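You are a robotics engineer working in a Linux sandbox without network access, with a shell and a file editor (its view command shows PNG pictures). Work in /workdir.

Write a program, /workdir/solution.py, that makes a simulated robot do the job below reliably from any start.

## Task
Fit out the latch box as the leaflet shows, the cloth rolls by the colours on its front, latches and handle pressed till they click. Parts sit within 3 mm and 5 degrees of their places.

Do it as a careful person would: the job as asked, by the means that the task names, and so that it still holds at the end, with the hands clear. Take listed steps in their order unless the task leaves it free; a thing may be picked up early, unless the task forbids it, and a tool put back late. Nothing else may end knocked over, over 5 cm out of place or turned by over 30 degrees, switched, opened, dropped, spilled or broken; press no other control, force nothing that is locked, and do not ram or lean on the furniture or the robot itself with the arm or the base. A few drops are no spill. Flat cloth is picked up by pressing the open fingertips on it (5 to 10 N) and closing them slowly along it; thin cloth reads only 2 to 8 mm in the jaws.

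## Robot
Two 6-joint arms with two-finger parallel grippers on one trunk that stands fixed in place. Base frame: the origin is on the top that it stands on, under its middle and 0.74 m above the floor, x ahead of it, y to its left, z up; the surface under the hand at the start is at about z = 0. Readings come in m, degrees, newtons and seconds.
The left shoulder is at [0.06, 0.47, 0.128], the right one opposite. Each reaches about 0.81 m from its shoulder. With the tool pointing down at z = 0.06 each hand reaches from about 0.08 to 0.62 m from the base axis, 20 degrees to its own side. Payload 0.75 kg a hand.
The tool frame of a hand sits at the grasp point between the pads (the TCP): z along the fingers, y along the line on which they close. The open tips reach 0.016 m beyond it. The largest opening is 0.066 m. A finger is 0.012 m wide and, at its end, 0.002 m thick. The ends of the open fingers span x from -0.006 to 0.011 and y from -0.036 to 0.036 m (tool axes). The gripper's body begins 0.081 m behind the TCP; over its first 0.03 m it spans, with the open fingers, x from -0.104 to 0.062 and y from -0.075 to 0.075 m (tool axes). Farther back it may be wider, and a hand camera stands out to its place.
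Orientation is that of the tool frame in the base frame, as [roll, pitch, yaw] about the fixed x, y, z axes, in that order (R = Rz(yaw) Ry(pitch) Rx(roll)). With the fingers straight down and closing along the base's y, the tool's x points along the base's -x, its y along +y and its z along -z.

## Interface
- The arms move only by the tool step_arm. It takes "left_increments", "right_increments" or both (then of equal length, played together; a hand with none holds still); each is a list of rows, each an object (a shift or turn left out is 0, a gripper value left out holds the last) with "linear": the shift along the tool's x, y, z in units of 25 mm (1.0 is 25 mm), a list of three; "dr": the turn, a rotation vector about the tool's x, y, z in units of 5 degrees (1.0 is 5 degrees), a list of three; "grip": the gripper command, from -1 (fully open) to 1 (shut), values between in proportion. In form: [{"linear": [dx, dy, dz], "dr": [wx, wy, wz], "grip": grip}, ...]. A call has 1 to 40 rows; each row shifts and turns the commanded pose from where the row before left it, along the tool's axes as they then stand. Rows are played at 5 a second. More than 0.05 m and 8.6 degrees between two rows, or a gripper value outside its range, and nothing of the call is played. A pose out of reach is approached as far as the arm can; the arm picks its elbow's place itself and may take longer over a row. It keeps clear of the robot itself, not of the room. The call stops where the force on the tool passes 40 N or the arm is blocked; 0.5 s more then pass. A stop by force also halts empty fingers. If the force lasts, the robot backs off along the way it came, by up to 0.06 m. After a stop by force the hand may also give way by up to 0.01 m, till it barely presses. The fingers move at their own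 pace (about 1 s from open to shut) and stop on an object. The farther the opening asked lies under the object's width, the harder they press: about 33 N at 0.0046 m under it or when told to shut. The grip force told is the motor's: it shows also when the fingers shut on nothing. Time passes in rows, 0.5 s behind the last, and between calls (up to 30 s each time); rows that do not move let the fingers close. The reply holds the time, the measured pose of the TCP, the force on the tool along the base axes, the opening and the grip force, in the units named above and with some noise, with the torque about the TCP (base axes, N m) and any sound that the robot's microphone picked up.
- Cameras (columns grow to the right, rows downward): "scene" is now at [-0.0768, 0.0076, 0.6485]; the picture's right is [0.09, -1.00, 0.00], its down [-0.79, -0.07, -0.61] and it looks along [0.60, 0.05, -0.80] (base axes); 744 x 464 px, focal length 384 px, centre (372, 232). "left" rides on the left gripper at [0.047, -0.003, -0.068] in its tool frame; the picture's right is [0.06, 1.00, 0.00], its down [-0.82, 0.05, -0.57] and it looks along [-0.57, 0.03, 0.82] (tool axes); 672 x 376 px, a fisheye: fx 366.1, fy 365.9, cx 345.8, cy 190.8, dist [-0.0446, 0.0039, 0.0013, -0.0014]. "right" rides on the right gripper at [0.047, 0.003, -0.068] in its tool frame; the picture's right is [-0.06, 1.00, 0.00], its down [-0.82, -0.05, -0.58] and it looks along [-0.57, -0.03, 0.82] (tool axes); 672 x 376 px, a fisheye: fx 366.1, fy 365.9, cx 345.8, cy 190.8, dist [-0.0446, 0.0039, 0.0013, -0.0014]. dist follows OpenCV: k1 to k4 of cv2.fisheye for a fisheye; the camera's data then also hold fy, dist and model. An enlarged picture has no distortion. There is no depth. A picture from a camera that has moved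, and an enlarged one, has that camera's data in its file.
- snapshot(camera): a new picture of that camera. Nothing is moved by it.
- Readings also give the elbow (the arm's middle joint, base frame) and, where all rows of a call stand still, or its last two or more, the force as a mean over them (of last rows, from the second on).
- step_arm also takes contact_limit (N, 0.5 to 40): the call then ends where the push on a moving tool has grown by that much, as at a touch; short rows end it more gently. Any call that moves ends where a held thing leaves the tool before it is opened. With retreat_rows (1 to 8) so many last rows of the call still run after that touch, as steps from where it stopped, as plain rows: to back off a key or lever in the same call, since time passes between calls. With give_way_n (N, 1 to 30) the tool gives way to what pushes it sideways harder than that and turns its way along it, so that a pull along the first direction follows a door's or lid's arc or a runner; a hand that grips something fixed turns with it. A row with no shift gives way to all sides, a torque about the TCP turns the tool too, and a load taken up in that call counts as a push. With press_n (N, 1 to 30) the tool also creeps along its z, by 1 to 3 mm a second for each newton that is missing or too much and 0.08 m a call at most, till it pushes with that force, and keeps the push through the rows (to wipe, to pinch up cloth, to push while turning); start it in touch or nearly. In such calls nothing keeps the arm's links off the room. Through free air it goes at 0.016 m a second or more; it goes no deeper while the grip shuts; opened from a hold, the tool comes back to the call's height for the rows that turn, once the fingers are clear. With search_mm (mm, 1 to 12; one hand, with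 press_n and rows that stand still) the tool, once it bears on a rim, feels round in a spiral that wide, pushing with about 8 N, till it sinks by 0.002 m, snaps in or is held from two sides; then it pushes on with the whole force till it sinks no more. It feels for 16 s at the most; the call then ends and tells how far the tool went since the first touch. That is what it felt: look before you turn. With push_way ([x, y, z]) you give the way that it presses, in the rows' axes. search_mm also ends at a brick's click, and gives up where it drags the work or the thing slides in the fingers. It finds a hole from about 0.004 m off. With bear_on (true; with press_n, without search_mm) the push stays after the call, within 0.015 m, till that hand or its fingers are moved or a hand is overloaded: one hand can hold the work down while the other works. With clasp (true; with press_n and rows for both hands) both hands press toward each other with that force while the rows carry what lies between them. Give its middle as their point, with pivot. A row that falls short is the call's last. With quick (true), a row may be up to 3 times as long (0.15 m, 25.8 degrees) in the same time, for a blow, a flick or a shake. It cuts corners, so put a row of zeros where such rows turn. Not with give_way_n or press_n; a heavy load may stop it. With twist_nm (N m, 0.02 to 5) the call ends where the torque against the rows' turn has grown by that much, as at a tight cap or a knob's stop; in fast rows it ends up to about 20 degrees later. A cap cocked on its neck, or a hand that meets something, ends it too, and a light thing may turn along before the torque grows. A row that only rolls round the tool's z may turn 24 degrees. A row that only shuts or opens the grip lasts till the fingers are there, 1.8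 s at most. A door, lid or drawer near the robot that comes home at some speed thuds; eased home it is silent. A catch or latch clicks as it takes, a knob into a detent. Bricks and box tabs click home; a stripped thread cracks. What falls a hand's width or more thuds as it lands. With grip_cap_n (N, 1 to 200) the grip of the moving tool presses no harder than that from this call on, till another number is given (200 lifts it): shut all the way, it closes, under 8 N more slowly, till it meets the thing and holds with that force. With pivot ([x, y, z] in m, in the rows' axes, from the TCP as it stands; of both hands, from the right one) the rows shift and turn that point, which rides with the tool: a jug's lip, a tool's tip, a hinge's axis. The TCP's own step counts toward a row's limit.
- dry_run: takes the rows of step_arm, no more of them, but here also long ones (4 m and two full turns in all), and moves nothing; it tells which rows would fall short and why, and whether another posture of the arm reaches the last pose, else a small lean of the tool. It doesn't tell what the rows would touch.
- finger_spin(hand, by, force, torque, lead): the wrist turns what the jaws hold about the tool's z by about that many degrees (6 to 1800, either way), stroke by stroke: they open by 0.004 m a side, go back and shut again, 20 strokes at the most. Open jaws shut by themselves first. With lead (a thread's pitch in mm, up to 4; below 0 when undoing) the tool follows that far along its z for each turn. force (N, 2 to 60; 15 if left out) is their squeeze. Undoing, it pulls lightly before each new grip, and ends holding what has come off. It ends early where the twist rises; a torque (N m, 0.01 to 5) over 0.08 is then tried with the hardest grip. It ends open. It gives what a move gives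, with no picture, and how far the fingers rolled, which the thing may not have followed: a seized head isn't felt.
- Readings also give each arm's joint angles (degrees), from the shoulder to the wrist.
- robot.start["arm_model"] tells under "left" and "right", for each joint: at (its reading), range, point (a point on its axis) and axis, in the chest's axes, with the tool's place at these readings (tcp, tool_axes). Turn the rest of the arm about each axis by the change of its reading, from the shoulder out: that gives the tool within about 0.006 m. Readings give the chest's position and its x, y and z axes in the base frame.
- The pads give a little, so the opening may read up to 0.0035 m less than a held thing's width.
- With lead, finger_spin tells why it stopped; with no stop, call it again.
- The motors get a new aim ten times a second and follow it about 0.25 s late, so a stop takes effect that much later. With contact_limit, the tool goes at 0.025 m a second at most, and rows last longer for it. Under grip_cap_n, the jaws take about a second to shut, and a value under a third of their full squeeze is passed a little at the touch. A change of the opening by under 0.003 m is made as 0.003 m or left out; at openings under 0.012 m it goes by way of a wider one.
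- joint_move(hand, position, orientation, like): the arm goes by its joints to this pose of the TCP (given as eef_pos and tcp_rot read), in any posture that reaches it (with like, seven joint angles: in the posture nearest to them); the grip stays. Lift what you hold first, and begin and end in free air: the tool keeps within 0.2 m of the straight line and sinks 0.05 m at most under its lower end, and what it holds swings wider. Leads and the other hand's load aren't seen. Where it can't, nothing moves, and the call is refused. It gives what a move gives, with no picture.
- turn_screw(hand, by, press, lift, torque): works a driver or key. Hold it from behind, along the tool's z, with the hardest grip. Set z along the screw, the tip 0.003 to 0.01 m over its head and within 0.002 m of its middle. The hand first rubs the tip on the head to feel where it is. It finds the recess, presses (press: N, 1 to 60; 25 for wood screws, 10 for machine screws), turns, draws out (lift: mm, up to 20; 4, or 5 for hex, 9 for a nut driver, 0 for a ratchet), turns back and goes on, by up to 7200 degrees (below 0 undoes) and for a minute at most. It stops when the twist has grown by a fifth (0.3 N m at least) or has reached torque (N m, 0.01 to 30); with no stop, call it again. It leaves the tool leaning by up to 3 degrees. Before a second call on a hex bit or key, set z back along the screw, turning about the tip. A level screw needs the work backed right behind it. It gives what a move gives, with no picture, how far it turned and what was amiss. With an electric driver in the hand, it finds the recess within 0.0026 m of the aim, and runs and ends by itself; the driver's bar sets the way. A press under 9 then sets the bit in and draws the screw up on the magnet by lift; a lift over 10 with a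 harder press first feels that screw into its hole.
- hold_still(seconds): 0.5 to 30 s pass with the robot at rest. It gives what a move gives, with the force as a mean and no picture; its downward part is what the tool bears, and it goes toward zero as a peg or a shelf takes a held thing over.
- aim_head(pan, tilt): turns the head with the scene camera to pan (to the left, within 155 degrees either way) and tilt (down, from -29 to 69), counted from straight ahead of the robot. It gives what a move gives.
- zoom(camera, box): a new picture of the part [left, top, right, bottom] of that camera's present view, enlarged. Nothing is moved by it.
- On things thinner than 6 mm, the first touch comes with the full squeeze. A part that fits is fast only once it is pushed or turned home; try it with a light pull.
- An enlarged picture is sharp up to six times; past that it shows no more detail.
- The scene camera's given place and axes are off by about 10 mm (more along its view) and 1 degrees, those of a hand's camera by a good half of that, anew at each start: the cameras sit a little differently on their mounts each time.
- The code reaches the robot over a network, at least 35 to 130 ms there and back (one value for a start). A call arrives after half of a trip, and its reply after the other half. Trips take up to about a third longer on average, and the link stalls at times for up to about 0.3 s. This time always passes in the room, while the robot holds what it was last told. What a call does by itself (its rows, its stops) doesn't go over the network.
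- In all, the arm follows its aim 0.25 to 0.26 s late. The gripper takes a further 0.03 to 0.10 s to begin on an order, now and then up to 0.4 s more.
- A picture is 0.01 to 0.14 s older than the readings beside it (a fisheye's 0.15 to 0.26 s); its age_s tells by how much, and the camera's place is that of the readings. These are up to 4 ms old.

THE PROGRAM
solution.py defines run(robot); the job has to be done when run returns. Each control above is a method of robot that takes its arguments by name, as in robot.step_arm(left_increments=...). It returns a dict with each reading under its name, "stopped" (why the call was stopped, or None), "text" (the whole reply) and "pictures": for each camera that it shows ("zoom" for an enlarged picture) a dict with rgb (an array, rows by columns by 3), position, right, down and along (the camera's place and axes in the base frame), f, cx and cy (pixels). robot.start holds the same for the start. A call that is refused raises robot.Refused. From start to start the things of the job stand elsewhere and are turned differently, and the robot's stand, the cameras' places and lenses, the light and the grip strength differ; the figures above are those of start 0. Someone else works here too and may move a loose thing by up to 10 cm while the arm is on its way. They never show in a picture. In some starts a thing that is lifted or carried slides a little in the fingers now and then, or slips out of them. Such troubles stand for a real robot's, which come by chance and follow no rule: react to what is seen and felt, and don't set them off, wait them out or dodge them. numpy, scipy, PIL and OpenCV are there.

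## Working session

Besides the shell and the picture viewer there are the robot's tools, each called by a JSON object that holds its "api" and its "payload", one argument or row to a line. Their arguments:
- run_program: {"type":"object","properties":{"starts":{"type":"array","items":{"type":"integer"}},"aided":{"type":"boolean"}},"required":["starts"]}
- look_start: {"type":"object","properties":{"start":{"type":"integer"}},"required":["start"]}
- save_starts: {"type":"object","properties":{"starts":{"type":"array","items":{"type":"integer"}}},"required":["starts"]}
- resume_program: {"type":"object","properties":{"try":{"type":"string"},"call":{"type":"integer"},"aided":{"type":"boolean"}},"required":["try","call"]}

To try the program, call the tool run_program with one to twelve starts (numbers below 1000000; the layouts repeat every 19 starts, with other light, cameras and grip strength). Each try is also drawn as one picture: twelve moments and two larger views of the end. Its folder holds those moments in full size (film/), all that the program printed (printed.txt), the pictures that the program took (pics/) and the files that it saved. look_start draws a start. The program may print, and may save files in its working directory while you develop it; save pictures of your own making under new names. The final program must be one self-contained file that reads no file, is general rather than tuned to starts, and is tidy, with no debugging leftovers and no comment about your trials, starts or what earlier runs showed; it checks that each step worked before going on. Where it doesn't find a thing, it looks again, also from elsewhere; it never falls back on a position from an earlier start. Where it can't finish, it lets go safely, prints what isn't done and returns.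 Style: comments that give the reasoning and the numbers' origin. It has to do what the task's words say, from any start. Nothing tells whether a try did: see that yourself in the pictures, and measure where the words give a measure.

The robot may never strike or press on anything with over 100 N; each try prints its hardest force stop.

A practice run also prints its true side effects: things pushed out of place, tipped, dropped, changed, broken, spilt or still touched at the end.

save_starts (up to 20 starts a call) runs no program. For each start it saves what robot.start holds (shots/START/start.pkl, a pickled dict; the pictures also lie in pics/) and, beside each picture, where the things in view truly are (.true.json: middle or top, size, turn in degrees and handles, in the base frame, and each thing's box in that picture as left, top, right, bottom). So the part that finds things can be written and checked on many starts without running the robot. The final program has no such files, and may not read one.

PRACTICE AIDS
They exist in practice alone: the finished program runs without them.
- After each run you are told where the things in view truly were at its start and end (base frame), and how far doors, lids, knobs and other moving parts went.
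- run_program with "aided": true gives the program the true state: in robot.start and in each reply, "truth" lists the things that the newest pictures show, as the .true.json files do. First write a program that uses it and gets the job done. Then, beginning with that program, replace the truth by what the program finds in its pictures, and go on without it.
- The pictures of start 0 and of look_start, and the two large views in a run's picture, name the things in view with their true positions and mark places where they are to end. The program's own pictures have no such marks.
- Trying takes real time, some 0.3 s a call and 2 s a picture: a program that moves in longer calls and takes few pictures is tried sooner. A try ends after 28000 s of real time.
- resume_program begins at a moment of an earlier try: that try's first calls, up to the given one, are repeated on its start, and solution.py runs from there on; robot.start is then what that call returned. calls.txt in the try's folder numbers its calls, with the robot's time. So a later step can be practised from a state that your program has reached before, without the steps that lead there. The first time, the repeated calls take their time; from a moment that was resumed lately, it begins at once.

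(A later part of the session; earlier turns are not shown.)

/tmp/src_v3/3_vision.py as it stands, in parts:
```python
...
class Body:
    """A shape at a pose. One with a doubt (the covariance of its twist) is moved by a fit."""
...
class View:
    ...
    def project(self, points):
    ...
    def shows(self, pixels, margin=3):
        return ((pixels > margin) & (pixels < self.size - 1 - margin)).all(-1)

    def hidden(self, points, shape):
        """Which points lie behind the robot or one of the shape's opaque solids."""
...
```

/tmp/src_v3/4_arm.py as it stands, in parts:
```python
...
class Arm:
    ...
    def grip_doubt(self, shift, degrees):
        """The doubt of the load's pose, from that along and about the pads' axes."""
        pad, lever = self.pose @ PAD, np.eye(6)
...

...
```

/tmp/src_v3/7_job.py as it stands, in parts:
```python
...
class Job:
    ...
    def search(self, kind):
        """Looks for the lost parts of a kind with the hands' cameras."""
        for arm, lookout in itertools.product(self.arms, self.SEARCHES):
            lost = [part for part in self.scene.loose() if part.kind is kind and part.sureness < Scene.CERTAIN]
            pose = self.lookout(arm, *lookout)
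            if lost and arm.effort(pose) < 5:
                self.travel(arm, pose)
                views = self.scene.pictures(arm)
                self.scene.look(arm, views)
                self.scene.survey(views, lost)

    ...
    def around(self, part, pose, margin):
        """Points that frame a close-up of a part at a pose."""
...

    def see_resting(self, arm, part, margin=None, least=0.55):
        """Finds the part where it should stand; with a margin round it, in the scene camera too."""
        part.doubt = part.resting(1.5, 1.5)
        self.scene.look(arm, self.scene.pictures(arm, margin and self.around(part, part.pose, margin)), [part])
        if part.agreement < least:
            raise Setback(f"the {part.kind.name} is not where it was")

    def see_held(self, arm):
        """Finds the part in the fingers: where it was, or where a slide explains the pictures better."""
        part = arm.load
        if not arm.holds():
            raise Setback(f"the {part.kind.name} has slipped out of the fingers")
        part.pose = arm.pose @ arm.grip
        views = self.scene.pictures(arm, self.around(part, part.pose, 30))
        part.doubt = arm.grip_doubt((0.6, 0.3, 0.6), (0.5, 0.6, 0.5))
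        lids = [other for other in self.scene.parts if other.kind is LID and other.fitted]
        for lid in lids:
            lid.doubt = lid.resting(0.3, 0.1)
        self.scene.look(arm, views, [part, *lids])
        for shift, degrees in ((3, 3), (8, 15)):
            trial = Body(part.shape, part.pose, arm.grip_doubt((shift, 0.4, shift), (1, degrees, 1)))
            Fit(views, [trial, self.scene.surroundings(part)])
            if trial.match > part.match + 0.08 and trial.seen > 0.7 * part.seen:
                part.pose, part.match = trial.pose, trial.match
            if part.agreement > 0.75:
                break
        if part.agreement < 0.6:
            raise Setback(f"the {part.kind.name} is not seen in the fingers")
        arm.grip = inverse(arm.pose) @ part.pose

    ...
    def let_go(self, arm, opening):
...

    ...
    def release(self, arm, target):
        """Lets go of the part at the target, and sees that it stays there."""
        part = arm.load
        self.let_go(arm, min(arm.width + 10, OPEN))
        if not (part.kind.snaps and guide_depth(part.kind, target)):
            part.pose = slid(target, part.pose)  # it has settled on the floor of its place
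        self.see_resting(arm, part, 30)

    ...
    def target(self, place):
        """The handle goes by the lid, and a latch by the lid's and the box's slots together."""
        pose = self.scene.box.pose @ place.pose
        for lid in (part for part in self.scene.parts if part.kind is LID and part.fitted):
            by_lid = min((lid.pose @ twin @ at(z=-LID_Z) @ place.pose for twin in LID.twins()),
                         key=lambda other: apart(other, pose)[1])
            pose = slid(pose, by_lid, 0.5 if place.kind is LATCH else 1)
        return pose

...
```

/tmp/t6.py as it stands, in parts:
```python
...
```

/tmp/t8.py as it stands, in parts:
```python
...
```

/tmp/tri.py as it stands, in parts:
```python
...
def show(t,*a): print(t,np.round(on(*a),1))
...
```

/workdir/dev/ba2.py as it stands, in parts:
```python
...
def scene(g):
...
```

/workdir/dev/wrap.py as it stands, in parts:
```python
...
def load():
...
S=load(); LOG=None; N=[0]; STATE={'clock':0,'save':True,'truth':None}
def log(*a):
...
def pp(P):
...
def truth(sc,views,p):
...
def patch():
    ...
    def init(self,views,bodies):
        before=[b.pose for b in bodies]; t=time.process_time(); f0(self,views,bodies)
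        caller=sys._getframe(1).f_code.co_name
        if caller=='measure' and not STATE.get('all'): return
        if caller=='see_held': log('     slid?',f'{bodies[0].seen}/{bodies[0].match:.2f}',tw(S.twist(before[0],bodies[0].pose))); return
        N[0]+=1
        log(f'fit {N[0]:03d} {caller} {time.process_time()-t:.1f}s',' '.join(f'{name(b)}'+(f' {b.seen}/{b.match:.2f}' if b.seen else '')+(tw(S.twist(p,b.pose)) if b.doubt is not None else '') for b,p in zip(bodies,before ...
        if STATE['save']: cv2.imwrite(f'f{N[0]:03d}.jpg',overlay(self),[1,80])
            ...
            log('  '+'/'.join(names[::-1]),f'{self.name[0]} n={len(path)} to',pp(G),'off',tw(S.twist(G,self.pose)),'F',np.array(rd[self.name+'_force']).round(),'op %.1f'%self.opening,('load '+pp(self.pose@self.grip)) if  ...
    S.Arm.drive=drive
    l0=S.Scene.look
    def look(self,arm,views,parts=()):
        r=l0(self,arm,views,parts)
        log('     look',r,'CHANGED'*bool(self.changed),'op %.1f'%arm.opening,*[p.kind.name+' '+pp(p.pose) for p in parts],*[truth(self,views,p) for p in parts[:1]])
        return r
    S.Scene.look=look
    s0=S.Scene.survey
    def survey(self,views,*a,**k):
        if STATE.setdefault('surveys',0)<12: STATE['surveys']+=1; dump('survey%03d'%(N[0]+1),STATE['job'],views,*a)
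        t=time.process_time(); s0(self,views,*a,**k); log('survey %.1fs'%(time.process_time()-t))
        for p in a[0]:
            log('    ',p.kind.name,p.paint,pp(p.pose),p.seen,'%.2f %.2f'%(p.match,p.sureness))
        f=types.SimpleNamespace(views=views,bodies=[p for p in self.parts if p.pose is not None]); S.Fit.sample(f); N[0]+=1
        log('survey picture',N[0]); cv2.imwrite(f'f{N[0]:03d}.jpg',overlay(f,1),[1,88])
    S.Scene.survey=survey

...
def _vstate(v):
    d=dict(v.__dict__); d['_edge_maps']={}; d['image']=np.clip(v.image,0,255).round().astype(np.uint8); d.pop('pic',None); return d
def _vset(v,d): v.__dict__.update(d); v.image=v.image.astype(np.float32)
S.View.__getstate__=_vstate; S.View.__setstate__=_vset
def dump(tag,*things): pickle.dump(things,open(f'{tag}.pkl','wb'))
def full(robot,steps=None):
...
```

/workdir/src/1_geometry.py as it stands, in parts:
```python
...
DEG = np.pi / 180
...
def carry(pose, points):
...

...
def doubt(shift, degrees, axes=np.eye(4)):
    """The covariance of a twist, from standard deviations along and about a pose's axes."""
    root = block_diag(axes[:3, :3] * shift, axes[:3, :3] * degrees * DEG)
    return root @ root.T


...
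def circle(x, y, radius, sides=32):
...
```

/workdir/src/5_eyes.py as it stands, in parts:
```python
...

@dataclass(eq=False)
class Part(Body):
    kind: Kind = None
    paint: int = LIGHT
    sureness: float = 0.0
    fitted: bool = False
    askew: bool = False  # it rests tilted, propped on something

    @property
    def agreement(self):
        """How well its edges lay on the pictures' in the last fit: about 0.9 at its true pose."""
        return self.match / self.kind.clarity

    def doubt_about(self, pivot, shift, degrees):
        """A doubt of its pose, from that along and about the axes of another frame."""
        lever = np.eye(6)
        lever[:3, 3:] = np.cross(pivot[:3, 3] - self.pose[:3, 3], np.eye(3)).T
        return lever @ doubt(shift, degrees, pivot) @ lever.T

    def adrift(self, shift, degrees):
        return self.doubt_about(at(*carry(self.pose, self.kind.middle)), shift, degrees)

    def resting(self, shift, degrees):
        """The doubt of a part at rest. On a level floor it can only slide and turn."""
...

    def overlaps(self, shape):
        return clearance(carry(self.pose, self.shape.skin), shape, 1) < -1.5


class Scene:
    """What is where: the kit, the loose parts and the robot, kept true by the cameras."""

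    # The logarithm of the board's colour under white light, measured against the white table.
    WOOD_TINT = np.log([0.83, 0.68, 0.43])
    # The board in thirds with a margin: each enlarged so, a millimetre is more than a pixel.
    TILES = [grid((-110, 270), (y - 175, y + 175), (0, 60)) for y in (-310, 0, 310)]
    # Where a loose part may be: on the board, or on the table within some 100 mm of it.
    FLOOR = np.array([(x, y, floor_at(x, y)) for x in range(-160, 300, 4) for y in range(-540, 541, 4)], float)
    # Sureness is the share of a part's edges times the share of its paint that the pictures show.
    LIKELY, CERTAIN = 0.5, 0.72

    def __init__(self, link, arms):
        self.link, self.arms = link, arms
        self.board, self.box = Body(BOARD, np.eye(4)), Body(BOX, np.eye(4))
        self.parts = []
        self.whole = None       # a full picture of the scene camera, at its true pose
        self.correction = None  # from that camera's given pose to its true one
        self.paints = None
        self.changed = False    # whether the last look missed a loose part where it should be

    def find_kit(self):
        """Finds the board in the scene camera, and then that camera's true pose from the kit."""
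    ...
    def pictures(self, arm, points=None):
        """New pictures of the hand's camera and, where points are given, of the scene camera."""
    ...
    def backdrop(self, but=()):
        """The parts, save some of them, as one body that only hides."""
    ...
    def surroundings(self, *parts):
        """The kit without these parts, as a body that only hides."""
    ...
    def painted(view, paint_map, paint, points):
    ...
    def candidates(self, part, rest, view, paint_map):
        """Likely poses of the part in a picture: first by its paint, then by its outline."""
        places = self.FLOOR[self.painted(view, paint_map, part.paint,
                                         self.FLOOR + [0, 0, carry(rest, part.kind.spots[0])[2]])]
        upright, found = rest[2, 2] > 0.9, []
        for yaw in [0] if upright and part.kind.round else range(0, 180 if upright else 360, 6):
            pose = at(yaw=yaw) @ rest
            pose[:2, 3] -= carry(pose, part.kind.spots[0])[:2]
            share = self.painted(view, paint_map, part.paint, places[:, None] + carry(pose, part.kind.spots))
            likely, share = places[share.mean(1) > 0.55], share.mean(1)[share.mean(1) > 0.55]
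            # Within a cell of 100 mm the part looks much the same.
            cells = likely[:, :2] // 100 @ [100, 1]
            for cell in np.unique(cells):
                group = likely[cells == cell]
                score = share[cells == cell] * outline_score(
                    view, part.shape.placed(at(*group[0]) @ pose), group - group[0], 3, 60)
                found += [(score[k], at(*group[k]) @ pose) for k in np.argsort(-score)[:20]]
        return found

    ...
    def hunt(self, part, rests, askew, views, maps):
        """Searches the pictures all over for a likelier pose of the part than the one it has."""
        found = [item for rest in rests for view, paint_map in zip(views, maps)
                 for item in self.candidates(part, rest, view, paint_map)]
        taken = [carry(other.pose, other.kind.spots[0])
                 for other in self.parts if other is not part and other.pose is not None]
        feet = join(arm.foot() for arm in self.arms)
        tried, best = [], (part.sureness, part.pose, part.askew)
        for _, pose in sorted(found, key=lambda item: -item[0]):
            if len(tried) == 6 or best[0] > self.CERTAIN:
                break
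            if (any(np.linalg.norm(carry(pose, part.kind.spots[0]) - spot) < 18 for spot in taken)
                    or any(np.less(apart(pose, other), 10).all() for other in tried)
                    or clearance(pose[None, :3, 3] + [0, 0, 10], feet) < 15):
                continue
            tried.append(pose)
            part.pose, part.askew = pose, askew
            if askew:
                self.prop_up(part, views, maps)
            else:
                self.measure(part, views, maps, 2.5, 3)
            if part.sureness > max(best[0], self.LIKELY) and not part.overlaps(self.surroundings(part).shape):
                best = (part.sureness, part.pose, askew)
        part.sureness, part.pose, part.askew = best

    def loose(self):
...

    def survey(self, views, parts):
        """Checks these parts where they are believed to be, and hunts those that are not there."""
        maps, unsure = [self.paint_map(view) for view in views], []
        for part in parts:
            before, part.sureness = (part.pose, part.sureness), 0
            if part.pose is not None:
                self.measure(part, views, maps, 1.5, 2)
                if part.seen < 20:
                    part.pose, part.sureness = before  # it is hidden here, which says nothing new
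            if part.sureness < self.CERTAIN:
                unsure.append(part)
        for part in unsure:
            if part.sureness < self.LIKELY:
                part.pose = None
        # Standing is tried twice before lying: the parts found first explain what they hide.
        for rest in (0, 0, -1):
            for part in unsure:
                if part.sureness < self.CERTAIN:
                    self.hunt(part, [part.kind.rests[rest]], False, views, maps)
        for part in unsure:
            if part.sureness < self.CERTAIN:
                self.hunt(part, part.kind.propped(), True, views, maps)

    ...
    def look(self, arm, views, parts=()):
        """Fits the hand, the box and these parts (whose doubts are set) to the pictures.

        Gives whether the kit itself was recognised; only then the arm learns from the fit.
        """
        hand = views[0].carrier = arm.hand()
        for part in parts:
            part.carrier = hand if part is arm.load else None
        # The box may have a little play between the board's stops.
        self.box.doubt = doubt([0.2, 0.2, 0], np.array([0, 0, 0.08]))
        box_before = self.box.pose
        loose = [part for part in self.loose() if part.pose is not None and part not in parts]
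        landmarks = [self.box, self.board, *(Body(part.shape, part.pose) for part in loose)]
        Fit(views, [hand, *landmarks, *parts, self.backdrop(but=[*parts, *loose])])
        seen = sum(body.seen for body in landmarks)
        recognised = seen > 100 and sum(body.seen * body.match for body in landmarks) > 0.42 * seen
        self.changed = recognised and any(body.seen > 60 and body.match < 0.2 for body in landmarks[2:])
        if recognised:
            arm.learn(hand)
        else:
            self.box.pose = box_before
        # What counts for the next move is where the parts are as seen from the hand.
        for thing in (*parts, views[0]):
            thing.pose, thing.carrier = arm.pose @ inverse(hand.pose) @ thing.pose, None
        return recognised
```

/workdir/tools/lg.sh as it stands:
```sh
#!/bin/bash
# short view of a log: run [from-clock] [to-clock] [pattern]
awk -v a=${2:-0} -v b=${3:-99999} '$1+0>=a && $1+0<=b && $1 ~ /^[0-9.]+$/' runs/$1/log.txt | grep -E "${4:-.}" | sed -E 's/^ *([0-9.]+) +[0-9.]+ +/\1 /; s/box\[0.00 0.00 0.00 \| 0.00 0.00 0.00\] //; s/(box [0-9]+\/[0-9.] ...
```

```bash
cd /workdir; python - <<'E'
def sub(f,a,b,n=1):
    s=open(f).read(); assert s.count(a)>=1,(f,a); open(f,'w').write(s.replace(a,b) if n==0 else s.replace(a,b,n))
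sub('src/5_eyes.py','''        places = self.FLOOR[self.painted(view, paint_map, part.paint,
                                         self.FLOOR + [0, 0, carry(rest, part.kind.spots[0])[2]])]
''','''        spots = self.FLOOR + [0, 0, carry(rest, part.kind.spots[0])[2]]
        keep = self.painted(view, paint_map, part.paint, spots)
        keep[keep] = ~view.hidden(spots[keep], self.surroundings(part).shape)
        if part.paint == DARK:
            # The robot and the gaps beside the table are dark too, but wider than any part.
            ring = spots[keep, None] + np.pad(circle(0, 0, 45, 12), ((0, 0), (0, 1)))
            keep[keep] = (self.painted(view, paint_map, DARK, ring) | ~view.shows(view.project(ring))).mean(1) < 0.45
        places = self.FLOOR[keep]
''')
E
python /tmp/t8.py 163; python /tmp/t6.py 018_start4 007 163 165 169 171
```

```text
(3, 10) (-118.9 256.2 15.6 | 90.0 25.0 174.0) -> (-106.4 257.4 20.4 | 87.1 14.8 178.7) 79 0.42 0.18 9.6
(1.5, 4) (-103.4 262.6 11.2 | 87.1 14.8 178.7) -> (-102.7 263.2 11.3 | 86.8 15.4 178.8) 67 0.27 0.12 5.0
(0.3, 1) (-102.7 263.2 11.3 | 86.8 15.4 178.8) -> (-102.7 263.2 11.2 | 86.8 15.4 178.8) 64 0.28 0.12 5.0
(3, 10) (-14.5 -388.1 11.7 | 60.0 0.0 174.0) -> (-17.9 -388.2 10.6 | 58.7 -6.5 169.4) 44 0.89 0.89 -2.5
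(1.5, 4) (-18.7 -387.4 12.3 | 58.7 -6.5 169.4) -> (-18.9 -387.5 12.2 | 58.7 -6.9 169.1) 46 0.89 0.89 -1.0
(0.3, 1) (-19.3 -387.1 13.1 | 58.7 -6.9 169.1) -> (-19.3 -387.1 13.1 | 58.7 -6.9 169.1) 46 0.91 0.91 -0.2
3.9931323528289795
007 latch (-21.3 -358.9 10.0 | 0.0 0.0 170.4) 0.74 False 2.6s
007 latch (59.8 -400.0 11.4 | 0.0 0.0 -0.4) 1.00 False 2.6s
163 latch (-19.3 -387.1 13.1 | 58.7 -6.9 169.1) 0.91 True 8.2s
165 latch (-15.4 -368.4 10.0 | 0.0 0.0 167.3) 0.85 False 0.5s
169 latch (-7.2 -370.2 10.0 | 0.0 0.0 164.8) 0.78 False 0.5s
171 latch (-18.7 -387.0 12.4 | 57.7 -6.7 169.6) 0.85 True 3.5s
```

```bash
cd /workdir; python - <<'E'
def sub(f,a,b,n=1):
    s=open(f).read(); assert s.count(a)>=1,(f,a); open(f,'w').write(s.replace(a,b) if n==0 else s.replace(a,b,n))
sub('src/5_eyes.py','''    def overlaps(self, shape):''','''    @property
    def convincing(self):
        """The sureness that ends a hunt. A small dark part's outline fits fairly well in several poses."""
        return 0.88 if self.paint == DARK else CERTAIN

    def overlaps(self, shape):''')
sub('src/5_eyes.py','''    # Sureness is the share of a part's edges times the share of its paint that the pictures show.
    LIKELY, CERTAIN = 0.5, 0.72
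''','')
sub('src/5_eyes.py','''@dataclass(eq=False)
class Part(Body):''','''# Sureness is the share of a part's edges times the share of its paint that the pictures show.
LIKELY, CERTAIN = 0.5, 0.72


@dataclass(eq=False)
class Part(Body):''')
sub('src/5_eyes.py','best[0] > self.CERTAIN','best[0] > part.convincing')
sub('src/5_eyes.py','part.sureness > max(best[0], self.LIKELY)','part.sureness > max(best[0] + 0.03, LIKELY)')
sub('src/5_eyes.py','''                if part.sureness < self.CERTAIN:
                    self.hunt(part, [part''','''                if part.sureness < part.convincing:
                    self.hunt(part, [part''')
sub('src/5_eyes.py','''            if part.sureness < self.CERTAIN:
                self.hunt(part, part.kind.pro''','''            if part.sureness < part.convincing:
                self.hunt(part, part.kind.pro''')
sub('src/5_eyes.py','self.CERTAIN','CERTAIN',0); sub('src/5_eyes.py','self.LIKELY','LIKELY',0); sub('src/7_job.py','Scene.CERTAIN','CERTAIN',0)
sub('src/5_eyes.py','''        loose = [part for part in self.loose() if part.pose is not None and part not in parts]
        landmarks = [self.box, self.board, *(Body(part.shape, part.pose) for part in loose)]
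        Fit(views, [hand, *landmarks, *parts, self.backdrop(but=[*parts, *loose])])
''','''        # The box's own edges are faint and come in pairs, so the dividers in it are a great help.
        known = [part for part in self.parts if part.pose is not None and part not in parts
                 and (not part.fitted or part.kind in (LONG, SHORT) and not self.lids())]
        landmarks = [self.box, self.board, *(Body(part.shape, part.pose) for part in known)]
        Fit(views, [hand, *landmarks, *parts, self.backdrop(but=[*parts, *known])])
''')
sub('src/5_eyes.py','''        self.changed = recognised and any(body.seen > 60 and body.match < 0.2 for body in landmarks[2:])
''','''        self.changed = recognised and any(body.seen > 60 and body.match < 0.2 and not part.fitted
                                          for part, body in zip(known, landmarks[2:]))
''')
sub('src/5_eyes.py','''    def survey(self, views, parts):''','''    def lids(self):
        """The lid, if it is on the box."""
        return [part for part in self.parts if part.kind is LID and part.fitted]

    def survey(self, views, parts):''')
s=open('src/5_eyes.py').read()
s+='''
    def sight(self, arm, views, part, doubts):
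        """Finds a part by the first doubt, or by a wider one if that explains the pictures clearly better."""
        part.doubt = doubts[0]
        lids = [lid for lid in self.lids() if lid is not part]
        for lid in lids:
            lid.doubt = lid.resting(0.3, 0.1)
        self.look(arm, views, [part, *lids])
        for wider in doubts[1:]:
            trial = Body(part.shape, part.pose, wider)
            Fit(views, [trial, self.surroundings(part)])
            if trial.match > part.match + 0.08 and trial.seen > 0.7 * part.seen:
                part.pose, part.match = trial.pose, trial.match
            if part.agreement > 0.75:
                break
'''
open('src/5_eyes.py','w').write(s)
s=open('src/7_job.py').read()
a=s.index('        part.doubt = part.resting(1.5, 1.5)'); b=s.index('        if part.agreement < least:')
s=s[:a]+'''        views = self.scene.pictures(arm, margin and self.around(part, part.pose, margin))
        self.scene.sight(arm, views, part, [part.resting(0.6, 0.5), part.resting(2, 2), part.resting(5, 6)])
'''+s[b:]
a=s.index('        part.doubt = arm.grip_doubt((0.6'); b=s.index('        if part.agreement < 0.6:')
s=s[:a]+'''        # Between the pads it can slide two ways, and turn about the line on which they close.
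        doubts = [part.doubt_about(arm.pose @ PAD, (shift, 0.35, shift), (lean, spin, lean))
                  for shift, spin, lean in ((0.6, 0.6, 0.5), (3, 4, 1), (8, 15, 1))]
        self.scene.sight(arm, views, part, doubts)
'''+s[b:]
s=s.replace('''for lid in (part for part in self.scene.parts if part.kind is LID and part.fitted):''','for lid in self.scene.lids():')
s=s.replace('''        self.let_go(arm, min(arm.width + 10, OPEN))
''','''        self.let_go(arm, min(arm.width + 10, OPEN))
        part.askew = False
''')
open('src/7_job.py','w').write(s)
sub('src/1_geometry.py','axes[:3, :3] * degrees * DEG)','axes[:3, :3] * DEG * degrees)')
# wrap: dumps
sub('dev/wrap.py',"caller=='see_held'","caller=='sight'")
sub('dev/wrap.py','''    s0=S.Scene.survey
''','''    g0=S.Scene.sight
    def sight(self,arm,views,part,doubts):
        os.makedirs('sights',exist_ok=True); dump('sights/%03d'%(N[0]+1),self,arm,views,part,doubts,dict(origin=STATE.get('origin'),by=sys._getframe(1).f_code.co_name+'/'+sys._getframe(2).f_code.co_name,clock=STATE['clock']))
        g0(self,arm,views,part,doubts)
        log('     sight',part.kind.name,pp(part.pose),'%.2f'%part.agreement,truth(self,views,part))
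    S.Scene.sight=sight
    s0=S.Scene.survey
''')
sub('dev/wrap.py',""",*[p.kind.name+' '+pp(p.pose) for p in parts],*[truth(self,views,p) for p in parts[:1]])""",")")
sub('dev/wrap.py',"""        log('     look',r,'CHANGED'*bool(self.changed),'op %.1f'%arm.opening)""","""        if not r or self.changed: log('     look',r,'CHANGED'*bool(self.changed))""")
sub('dev/wrap.py','''def dump(tag,*things): pickle.dump(things,open(f'{tag}.pkl','wb'))''','''SHARED={'BOX':S.BOX,'BOARD':S.BOARD,**{k.name:k.shape for k in (S.LONG,S.SHORT,S.ROLL,S.LID,S.LATCH,S.HANDLE)}}
class Pk(pickle.Pickler):
    def persistent_id(self,o):
        if isinstance(o,S.Shape): return next((k for k,v in SHARED.items() if v is o),None)
class Up(pickle.Unpickler):
    def persistent_load(self,k): return SHARED[k]
def dump(tag,*things): Pk(open(f'{tag}.pkl','wb')).dump(things)
def undump(f): return Up(open(f,'rb')).load()''')
sub('dev/wrap.py',"d['image']=np.clip(v.image,0,255).round().astype(np.uint8);","d['image']=cv2.imencode('.jpg',np.clip(v.image,0,255).round().astype(np.uint8),[cv2.IMWRITE_JPEG_QUALITY,98,cv2.IMWRITE_JPEG_SAMPLING_FACTOR,cv2.IMWRITE_JPEG_SAMPLING_FACTOR_444])[1];")
sub('dev/wrap.py',"v.image=v.image.astype(np.float32)","v.image=(v.image if v.image.ndim==3 else cv2.imdecode(v.image,1)).astype(np.float32)")
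E
python /tmp/t6.py 018_start4 007 163 165 169 171; grep -n "'steps\|def full" -A3 dev/wrap.py | head; cat solution.py
```

```text
007 latch (-21.3 -358.9 10.0 | 0.0 0.0 170.4) 0.74 False 6.6s
007 latch (59.8 -400.0 11.4 | 0.0 0.0 -0.4) 1.00 False 6.6s
163 latch (-19.3 -387.1 13.1 | 58.7 -6.9 169.1) 0.91 True 8.1s
165 latch (-15.4 -368.4 10.0 | 0.0 0.0 167.3) 0.85 False 5.3s
169 latch (-7.2 -370.2 10.0 | 0.0 0.0 164.8) 0.78 False 4.5s
171 latch (-18.7 -387.0 12.4 | 57.7 -6.7 169.6) 0.85 True 4.0s
141:def full(robot,steps=None):
142-    patch(); job=STATE['job']=S.Job(robot)
143-    T=things(robot.start)
144-    if T:
import sys; sys.path.insert(0,'/workdir/dev')
from wrap import *
def run(robot): full(robot)
```

{"api": "run_program", "payload": {
  "starts": [23,25,31,33],
  "aided": true
}}

```text
start 23: the program ran to its end; ended at 2163 s after 1028 calls; force stops 1, the hardest at 50 N; side effects: none; picture: runs/019_start23/film.png
truly, at the start (base frame, m): long divider middle [0.456, -0.211, 0.041], turned -90.0 degrees; short divider middle [0.241, -0.111, 0.041], turned -90.0 degrees; short divider middle [0.241, -0.156, 0.041], turned -90.0 degrees; short divider middle [0.241, -0.201, 0.041], turned -90.0 degrees; short divider middle [0.241, -0.246, 0.041], turned -90.0 degrees; blue cloth roll middle [0.29, 0.319, 0.054], turned -90.0 degrees; blue cloth roll middle [0.213, 0.489, 0.054], turned -90.0 degrees; pink cloth roll middle [0.444, 0.489, 0.054], turned -90.0 degrees; pink cloth roll middle [0.367, 0.489, 0.054], turned -90.0 degrees; green cloth roll middle [0.213, 0.319, 0.054], turned -90.0 degrees; green cloth roll middle [0.419, 0.434, 0.054], turned -143.0 degrees; yellow cloth roll middle [0.338, 0.438, 0.054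], turned 53.0 degrees; yellow cloth roll middle [0.29, 0.489, 0.054], turned -90.0 degrees; purple cloth roll middle [0.444, 0.319, 0.054], turned -90.0 degrees; purple cloth roll middle [0.367, 0.319, 0.054], turned -90.0 degrees; clear lid middle [0.416, 0.094, 0.035], turned -90.0 degrees
truly, at the end (base frame, m): long divider middle [0.242, 0.095, 0.045], turned -90.0 degrees; short divider middle [0.242, 0.172, 0.045], turned -90.0 degrees; short divider middle [0.242, 0.121, 0.045], turned -90.0 degrees; short divider middle [0.241, 0.07, 0.045], turned -90.0 degrees; short divider middle [0.242, 0.019, 0.045], turned -90.0 degrees; blue cloth roll middle [0.267, 0.198, 0.058], turned -105.0 degrees; blue cloth roll middle [0.215, 0.198, 0.058], turned -150.0 degrees; pink cloth roll middle [0.216, 0.146, 0.058], turned -135.0 degrees; pink cloth roll middle [0.267, 0.146, 0.058], turned -156.0 degrees; green cloth roll middle [0.268, 0.096, 0.058], turned -105.0 degrees; green cloth roll middle [0.216, 0.095, 0.058], turned 157.0 degrees; yellow cloth roll middle [0.267, 0.044, 0.058], turned 8.0 degrees; yellow cloth roll middle [0.217, 0.045, 0.058], turned 34.0 degrees; purple cloth roll middle [0.216, -0.005, 0.058], turned -121.0 degrees; purple cloth roll middle [0.267, -0.006, 0.058], turned -103.0 degrees; clear lid middle [0.242, 0.095, 0.099], turned -90.0 degrees
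302 Trying again: the short divider does not go in.
304 Trying again: no clear way was found for the hand.
306 Setback: no clear way was found for the hand.
308 Trying again: no clear way was found for the hand.
310 Trying again: no clear way was found for the hand.
1195 Setback: a part that was fitted is no longer in its place.
1513 Trying again: the latch does not sit right.
1547 Setback: the latch is not where it was.
1568 Setback: no part for the left latch is found or within reach.
1691 Setback: the latch is not where it was.
1730 Setback: the latch is not where it was.
1787 Setback: stopped in row 4 (right hand): the force on the tool passed its limit at 50 N (the readings are from after the stop); the commanded pose is now the measured one.
1906 Setback: the latch is not where it was.
2020 Setback: the latch is not where it was.
2065 Setback: the latch is not where it was.
2114 Setback: the latch is not where it was.
2163 Setback: the latch is not where it was.
                   ~~~~~~~~^^
  File "/tmp/sol_5118.py", line 1891, in work
    raise Stuck("too many tries have failed")
sol.Stuck: too many tries have failed

start 25: the program ran to its end; ended at 2710 s after 1101 calls; force stops 0; side effects: none; picture: runs/019_start25/film.png
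truly, at the start (base frame, m): long divider middle [0.456, -0.311, 0.041], turned -90.0 degrees; short divider middle [0.241, -0.211, 0.041], turned -90.0 degrees; short divider middle [0.241, -0.256, 0.041], turned -90.0 degrees; short divider middle [0.241, -0.301, 0.041], turned -90.0 degrees; short divider middle [0.241, -0.346, 0.041], turned -90.0 degrees; blue cloth roll middle [0.273, 0.218, 0.054], turned -15.0 degrees; blue cloth roll middle [0.183, 0.388, 0.054], turned -78.0 degrees; pink cloth roll middle [0.444, 0.389, 0.054], turned -90.0 degrees; pink cloth roll middle [0.367, 0.389, 0.054], turned -90.0 degrees; green cloth roll middle [0.213, 0.219, 0.054], turned -90.0 degrees; green cloth roll middle [0.444, 0.304, 0.054], turned -90.0 degrees; yellow cloth roll middle [0.367, 0.304, 0.054], turned -90.0 degrees; yellow cloth roll middle [0.29, 0.389, 0.054], turned -90.0 degrees; purple cloth roll middle [0.444, 0.219, 0.054], turned -90.0 degrees; purple cloth roll middle [0.367, 0.219, 0.054], turned -90.0 degrees; clear lid middle [0.416, -0.006, 0.035], turned -90.0 degrees
truly, at the end (base frame, m): long divider middle [0.239, -0.005, 0.045], turned -90.0 degrees; short divider middle [0.24, 0.072, 0.045], turned -90.0 degrees; short divider middle [0.239, 0.02, 0.045], turned -90.0 degrees; short divider middle [0.24, -0.03, 0.045], turned -90.0 degrees; short divider middle [0.24, -0.082, 0.045], turned -90.0 degrees; blue cloth roll middle [0.266, 0.097, 0.058], turned -31.0 degrees; blue cloth roll middle [0.214, 0.097, 0.058], turned -93.0 degrees; pink cloth roll middle [0.214, 0.045, 0.058], turned -121.0 degrees; pink cloth roll middle [0.265, 0.046, 0.058], turned -135.0 degrees; green cloth roll middle [0.265, -0.005, 0.058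], turned -75.0 degrees; green cloth roll middle [0.214, -0.004, 0.058], turned -104.0 degrees; yellow cloth roll middle [0.265, -0.056, 0.058], turned -104.0 degrees; yellow cloth roll middle [0.214, -0.055, 0.058], turned -120.0 degrees; purple cloth roll middle [0.214, -0.107, 0.058], turned -104.0 degrees; purple cloth roll middle [0.266, -0.107, 0.058], turned -120.0 degrees; clear lid middle [0.416, -0.006, 0.035], turned -90.0 degrees
96 Setback: the long divider has not been seen clearly.
172 Setback: the short divider is not where it was.
373 Setback: the short divider is not where it was.
558 Setback: the short divider is not where it was.
608 Setback: the short divider is not where it was.
661 Setback: the short divider is not where it was.
712 Setback: the short divider is not where it was.
764 Setback: the short divider is not where it was.
815 Setback: the short divider is not where it was.
866 Setback: the short divider is not where it was.
1101 Setback: the cloth roll is not where it was.
1121 Setback: the cloth roll is not where it was.
1254 Setback: the cloth roll is not where it was.
1380 Setback: the cloth roll is not where it was.
2053 Setback: a part that was fitted is no longer in its place.
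2081 Setback: the cloth roll is not where it was.
2138 Setback: the cloth roll is not where it was.
2182 Setback: the cloth roll is not where it was.
2246 Setback: the cloth roll is not where it was.
2387 Setback: the cloth roll is not where it was.
2424 Setback: the cloth roll is not where it was.
2485 Setback: the cloth roll is not where it was.
2561 Setback: the cloth roll is not where it was.
2604 Setback: the cloth roll is not where it was.
2663 Setback: the cloth roll is not where it was.
2710 Setback: the cloth roll is not where it was.
                   ~~~~~~~~^^
  File "/tmp/sol_5142.py", line 1891, in work
    raise Stuck("too many tries have failed")
sol.Stuck: too many tries have failed

start 31: the program ran to its end; ended at 2196 s after 1151 calls; force stops 2, the hardest at 52 N; side effects: cb lid is still touched; picture: runs/019_start31/film.png
truly, at the start (base frame, m): long divider middle [0.456, -0.211, 0.041], turned -90.0 degrees; short divider middle [0.241, -0.111, 0.041], turned -90.0 degrees; short divider middle [0.241, -0.156, 0.041], turned -90.0 degrees; short divider middle [0.241, -0.201, 0.041], turned -90.0 degrees; short divider middle [0.241, -0.246, 0.041], turned -90.0 degrees; blue cloth roll middle [0.29, 0.319, 0.054], turned -90.0 degrees; blue cloth roll middle [0.213, 0.489, 0.054], turned -90.0 degrees; pink cloth roll middle [0.444, 0.489, 0.054], turned -90.0 degrees; pink cloth roll middle [0.367, 0.489, 0.054], turned -90.0 degrees; green cloth roll middle [0.213, 0.319, 0.054], turned -90.0 degrees; green cloth roll middle [0.444, 0.404, 0.054], turned -90.0 degrees; yellow cloth roll middle [0.367, 0.404, 0.054], turned -90.0 degrees; yellow cloth roll middle [0.29, 0.489, 0.054], turned -90.0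 degrees; purple cloth roll middle [0.444, 0.319, 0.054], turned -90.0 degrees; purple cloth roll middle [0.367, 0.319, 0.054], turned -90.0 degrees; clear lid middle [0.416, 0.094, 0.035], turned -90.0 degrees
truly, at the end (base frame, m): long divider middle [0.242, -0.035, 0.056], turned -89.0 degrees; short divider middle [0.24, 0.041, 0.049], turned -89.0 degrees; short divider middle [0.242, -0.009, 0.053], turned -89.0 degrees; short divider middle [0.243, -0.06, 0.058], turned -89.0 degrees; short divider middle [0.244, -0.111, 0.062], turned -89.0 degrees; blue cloth roll middle [0.265, 0.07, 0.06], turned -119.0 degrees; blue cloth roll middle [0.215, 0.069, 0.06], turned -133.0 degrees; pink cloth roll middle [0.215, 0.019, 0.064], turned -135.0 degrees; pink cloth roll middle [0.267, 0.019, 0.064], turned -149.0 degrees; green cloth roll middle [0.265, -0.031, 0.068], turned -105.0 degrees; green cloth roll middle [0.217, -0.032, 0.068], turned 137.0 degrees; yellow cloth roll middle [0.266, -0.082, 0.072], turned -148.0 degrees; yellow cloth roll middle [0.216, -0.084, 0.073], turned -135.0 degrees; purple cloth roll middle [0.217, -0.134, 0.077], turned -103.0 degrees; purple cloth roll middle [0.267, -0.133, 0.077], turned -100.0 degrees; clear lid middle [0.243, -0.03, 0.109], turned -89.0 degrees
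881 Trying again: the cloth roll is not seen in the fingers.
883 Trying again: no clear way was found for the hand.
886 Setback: no clear way was found for the hand.
888 Trying again: no clear way was found for the hand.
891 Trying again: no clear way was found for the hand.
967 Trying again: the cloth roll is not seen in the fingers.
969 Trying again: no clear way was found for the hand.
972 Setback: no clear way was found for the hand.
975 Trying again: no clear way was found for the hand.
977 Trying again: no clear way was found for the hand.
980 Setback: no clear way was found for the hand.
1061 Setback: the cloth roll is not where it was.
1144 Trying again: the cloth roll is not seen in the fingers.
1147 Trying again: no clear way was found for the hand.
1149 Setback: no clear way was found for the hand.
1152 Trying again: no clear way was found for the hand.
1154 Trying again: no clear way was found for the hand.
1157 Setback: no clear way was found for the hand.
1447 Setback: the lid is not where it was.
1586 Setback: the latch is not where it was.
1616 Setback: the latch is not where it was.
1646 Setback: the latch is not where it was.
1680 Setback: the latch is not where it was.
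1754 Trying again: the latch does not sit right.
1764 Trying again: the latch does not sit right.
1774 Setback: the latch does not sit right.
1855 Setback: stopped in row 4 (right hand): the force on the tool passed its limit at 52 N (the readings are from after the stop); the commanded pose is now the measured one.
1967 Setback: the latch is not where it was.
2065 Setback: the latch is not where it was.
2134 Trying again: no clear way was found for the hand.
2137 Trying again: no clear way was found for the hand.
2140 Setback: no clear way was found for the hand.
2150 Setback: stopped in row 12 (right hand): the held thing left the tool; the commanded pose is now the measured one.
2196 Setback: stopped in row 16 (right hand): the force on the tool passed its limit at 40 N (the readings are from after the stop); the commanded pose is now the measured one.
                   ~~~~~~~~^^
  File "/tmp/sol_5126.py", line 1891, in work
    raise Stuck("too many tries have failed")
sol.Stuck: too many tries have failed

start 33: the program ran to its end; ended at 1651 s after 962 calls; force stops 0; side effects: none; picture: runs/019_start33/film.png
truly, at the start (base frame, m): long divider middle [0.456, -0.311, 0.041], turned -90.0 degrees; short divider middle [0.241, -0.211, 0.041], turned -90.0 degrees; short divider middle [0.241, -0.256, 0.041], turned -90.0 degrees; short divider middle [0.241, -0.301, 0.041], turned -90.0 degrees; short divider middle [0.241, -0.346, 0.041], turned -90.0 degrees; blue cloth roll middle [0.29, 0.219, 0.054], turned -90.0 degrees; blue cloth roll middle [0.213, 0.389, 0.054], turned -90.0 degrees; pink cloth roll middle [0.444, 0.389, 0.054], turned -90.0 degrees; pink cloth roll middle [0.367, 0.389, 0.054], turned -90.0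 degrees; green cloth roll middle [0.213, 0.219, 0.054], turned -90.0 degrees; green cloth roll middle [0.444, 0.304, 0.054], turned -90.0 degrees; yellow cloth roll middle [0.367, 0.304, 0.054], turned -90.0 degrees; yellow cloth roll middle [0.29, 0.389, 0.054], turned -90.0 degrees; purple cloth roll middle [0.444, 0.219, 0.054], turned -90.0 degrees; purple cloth roll middle [0.367, 0.219, 0.054], turned -90.0 degrees; clear lid middle [0.366, 0.027, 0.035], turned 89.0 degrees
truly, at the end (base frame, m): long divider middle [0.24, -0.005, 0.045], turned -90.0 degrees; short divider middle [0.24, 0.072, 0.045], turned -90.0 degrees; short divider middle [0.239, 0.021, 0.045], turned -90.0 degrees; short divider middle [0.24, -0.03, 0.045], turned -90.0 degrees; short divider middle [0.24, -0.081, 0.045], turned -90.0 degrees; blue cloth roll middle [0.265, 0.097, 0.058], turned -105.0 degrees; blue cloth roll middle [0.214, 0.097, 0.058], turned -105.0 degrees; pink cloth roll middle [0.214, 0.047, 0.058], turned -124.0 degrees; pink cloth roll middle [0.264, 0.046, 0.058], turned -135.0 degrees; green cloth roll middle [0.264, -0.005, 0.058], turned -77.0 degrees; green cloth roll middle [0.214, -0.004, 0.058], turned -105.0 degrees; yellow cloth roll middle [0.265, -0.055, 0.058], turned -105.0 degrees; yellow cloth roll middle [0.214, -0.056, 0.058], turned -120.0 degrees; purple cloth roll middle [0.214, -0.105, 0.058], turned -105.0 degrees; purple cloth roll middle [0.265, -0.106, 0.058], turned -119.0 degrees; clear lid middle [0.24, -0.005, 0.099], turned 90.0 degrees
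312 Trying again: the short divider does not go in.
352 Trying again: the short divider does not go in.
389 Setback: the short divider does not go in.
433 Trying again: the short divider does not go in.
534 Trying again: the short divider does not go in.
1404 Setback: the latch is not where it was.
1469 Setback: the latch is not where it was.
DONE
```

```bash
cd /workdir; W=250 tools/lg.sh 019_start25 0 175 "PRINT|fit|sight|slid|look|long divider 6" | cut -c1-230 | head -60
```

```text
5.4 fit 001 find_mount 0.2s cam[-2.74 11.13 7.23 | 0.09 0.19 0.45]
6.8 fit 002 find_mount 0.0s cam[-0.03 0.04 -0.09 | 0.02 0.05 0.02]
7.8 fit 003 find_mount 0.2s cam[1.96 -0.98 -9.18 | 0.05 0.17 -0.26]
9.3 fit 004 find_mount 0.0s cam[0.01 0.12 -0.12 | 0.03 0.01 0.05]
11.8 fit 005 find_kit 0.2s cam[-28.00 -8.38 7.69 | 0.02 -1.19 0.48] board 658/0.76
11.8 fit 006 refine_kit 0.6s cam[2.36 -1.20 1.05 | 0.12 0.19 0.01] box 2147/0.82 board 2639/0.67
11.8 long divider 6 (219.5 -307.7 10.0 | 0.0 0.0 -0.9) 250 0.43 0.72
11.8 fit 008 refine_kit 0.3s cam[17.56 -2.06 9.28 | 0.14 1.63 0.04] box 2148/0.94 board 2629/0.89
49.8 fit 009 look 0.7s cam[36.78 -1.88 6.22 | 0.90 0.93 1.58] box 334/0.49 board 278/0.43 long 22/0.27 short 30/0.20 short 4/0.50 roll 79/0.59 lid 353/0.47 handle 1/0.00
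54.5 fit 010 look 0.3s cam[-1.29 6.62 -3.41 | 0.40 0.22 -0.27] box 601/0.69 board 411/0.64 long 19/0.32 lid 334/0.59
58.4 fit 011 look 0.2s cam[-0.86 -1.58 -3.73 | 0.53 0.45 0.00] box 334/0.73 board 275/0.77 roll 64/0.25 roll 93/0.58 roll 38/0.39
62.6 fit 012 look 0.1s cam[2.04 -1.59 1.06 | 0.18 0.24 -0.25] box 5/1.00 board 93/0.68 roll 87/0.34 roll 89/0.49 roll 96/0.57 roll 29/0.24 roll 78/0.55 lid 177/0.39
74.1 fit 013 look 0.5s cam[31.64 -15.25 5.03 | -2.14 -1.43 -1.35] box 41/0.43 board 383/0.50 roll 8/0.50
78.8 fit 014 look 0.3s cam[-5.01 -7.76 -5.21 | -0.12 0.34 0.31] box 698/0.75 board 698/0.64 roll 2/0.50 lid 375/0.54
82.6 fit 015 look 0.2s cam[-0.50 1.32 -1.13 | -0.36 -0.16 0.12] box 415/0.47 board 830/0.40 long 107/0.23 short 74/0.50 short 64/0.53 short 89/0.14 short 91/0.27 handle 46/0.43 latch 34/0.24 latch 36/0.44
82.6 look False 
86.8 fit 016 look 0.2s cam[-1.31 0.57 0.33 | 0.31 0.13 -0.03] box 119/0.81 board 465/0.53 long 179/0.38 lid 97/0.46 handle 47/0.21
90.5 fit 017 look 0.2s cam[-0.39 -0.52 -1.27 | -0.24 0.08 -0.16] box 417/0.68 board 480/0.48 roll 22/0.59
96.4 PRINT Setback: the long divider has not been seen clearly.
96.4 long divider 6 (215.2 -305.3 10.0 | 0.0 0.0 -0.1) 312 0.92 0.92
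105.4 fit/grasp/travel r n=24 to (215.2 -313.1 107.4 | -180.0 12.0 -90.1) off [0.53 0.33 -1.77 | -0.09 0.36 0.06] F [ 1.  1. -3.] 
105.4 fit 019 look 0.4s cam[2.40 0.17 -0.11 | 0.33 0.11 0.09] box 17/1.00 board 787/0.87 long 451/0.88[-0.11 0.09 0.00 | 0.00 0.00 0.04]
105.4 slid? 444/0.88 [-0.00 -0.00 0.00 | -0.00 0.00 0.00]
105.4 sight long divider (215.0 -305.2 10.0 | 0 0.0 -0.0) 0.88 ERR [ 0.  -0.2  0. ]
111.5 fit/grasp/glide r n=3 to (214.9 -304.7 68.3 | -180.0 12.0 -90.0) off [-0.83 0.21 0.05 | -0.17 -0.07 -0.08] F [-10.  -3.  -4.] 
111.5 fit 020 look 0.3s cam[0.67 -0.60 0.12 | 0.03 0.01 -0.11] board 317/0.90 long 236/0.82[0.08 0.18 0.00 | -0.00 0.00 0.09]
111.5 slid? 140/0.44 [-6.57 -0.68 0.00 | 0.00 0.00 -0.02]
111.5 sight long divider (215.1 -305.0 10.0 | 0 0.0 0.1) 0.82 ERR [ 0.1 -0.   0. ]
115.2 advance/fit/glide r n=4 to (215.1 -304.8 97.2 | -179.9 11.8 -90.1) off [1.05 -0.20 -0.21 | -0.20 0.08 -0.05] F [ 6.  2. -0.] load (216.2 -305.4 37.8 | -0.2 0.1 0.0)
122.3 fit 021 look 0.7s cam[5.61 -1.16 0.09 | -0.10 0.14 0.06] box 1678/0.88 board 553/0.77 long 474/0.95[5.61 -1.14 0.37 | 0.01 -0.10 -0.27]
122.3 slid? 477/0.96 [-0.01 0.03 0.03 | 0.06 -0.01 0.04]
122.3 sight long divider (3.8 -0.2 96.1 | -0.2 0.0 -0.2) 0.95 ERR [-0.2 -0.1  0.1]
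125.2 fit 022 look 0.4s cam[0.17 -0.19 0.11 | 0.05 0.10 0.09] box 1820/0.88 board 431/0.85 long 485/0.95[0.11 -0.20 0.41 | -0.05 -0.01 0.12]
125.2 slid? 482/0.96 [-0.02 0.01 0.04 | 0.03 0.00 0.02]
125.2 sight long divider (-1.2 0.3 85.4 | -0.1 0.0 -0.1) 0.95 ERR [-0.2 -0.6  0.4]
139.3 fit 023 look 0.6s cam[0.24 -0.21 -0.83 | 0.02 -0.22 0.00] box 2312/0.71 board 1038/0.81 long 431/0.82[-0.22 -1.41 -3.92 | 0.34 -0.20 0.24]
139.3 slid? 424/0.71 [1.50 0.12 0.81 | 0.27 -1.84 0.11]
139.3 sight long divider (-1.3 0.5 17.0 | 0.7 0.0 0.3) 0.82 ERR [-1.2  0.1  3. ]
145.7 fit 024 look 0.5s cam[0.29 -0.56 0.20 | 0.00 0.04 -0.04] box 2327/0.75 board 1033/0.84 long 433/0.73[0.48 0.02 -0.37 | 0.13 -0.07 0.15]
145.7 slid? 431/0.71 [0.13 0.34 0.17 | 0.33 -0.22 0.19]
145.7 slid? 424/0.67 [0.50 0.65 0.66 | 0.72 -0.80 0.41]
145.7 sight long divider (-0.6 2.1 18.8 | 1.1 0 0.5) 0.73 ERR [-1.6 -0.5  2.8]
158.3 fit 025 look 0.4s cam[1.02 -0.77 0.54 | 0.03 0.25 -0.13] box 2322/0.88 board 1042/0.86 long 444/0.83[0.94 0.48 -1.20 | 0.49 0.24 0.03]
158.3 slid? 429/0.73 [1.81 -0.04 0.30 | -0.21 -1.84 -0.14]
158.3 sight long divider (-0.4 1.6 15.1 | 0.7 0.7 0.3) 0.83 ERR [-1.   0.2  1.1]
163.3 fit 026 look 0.3s cam[0.31 -0.40 0.00 | 0.09 0.17 0.12] box 2289/0.90 board 1126/0.85 long 518/0.87[-0.00 -0.27 0.00 | 0.00 0.00 -0.39]
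163.3 slid? 518/0.87 [-0.00 -0.01 0.00 | 0.00 0.00 -0.00]
163.3 sight long divider (-0.4 1.3 14.0 | 0 0 -0.1) 0.87 ERR [-0.4  0.3  0. ]
171.7 fit/grasp/travel r n=22 to (-33.4 -203.8 108.3 | -179.9 12.2 179.9) off [0.07 0.49 0.23 | -0.13 0.09 -0.01] F [ 1.  1. -3.] 
171.7 fit 027 look 0.5s cam[-0.54 -0.68 -0.73 | 0.30 -0.05 0.02] box 1405/0.68 board 1520/0.70 short 122/0.26 latch 22/0.23 short 176/0.69[-0.35 0.08 0.00 | 0.00 0.00 -0.17]
171.7 slid? 174/0.63 [2.44 -0.00 0.00 | 0.00 -0.00 -0.05]
171.7 slid? 173/0.66 [2.49 -0.00 0.00 | 0.00 -0.00 -0.07]
171.7 sight short divider (-0.8 -204.9 10.0 | 0.0 0.0 -0.3) 0.69 ERR [-0.8  0.1  0. ]
171.7 PRINT Setback: the short divider is not where it was.
171.7 fit 028 look 0.2s cam[-0.06 -0.04 -0.04 | 0.02 -0.02 0.01] box 562/0.41 board 611/0.46 long 113/0.13 short 136/0.60 short 97/0.39 short 107/0.43 short 87/0.52 lid 53/0.19 latch 7/0.29 latch 13/0.23
```

```bash
cd /workdir; python - <<'E'
import cv2,numpy as np
a=cv2.imread('runs/019_start25/f028.jpg'); b=cv2.imread('runs/019_start25/f015.jpg')
cv2.imwrite('/tmp/m.jpg',np.vstack([a[:564,:1008],b[:564,:1008]]))
E
```

```text
(no output)
```

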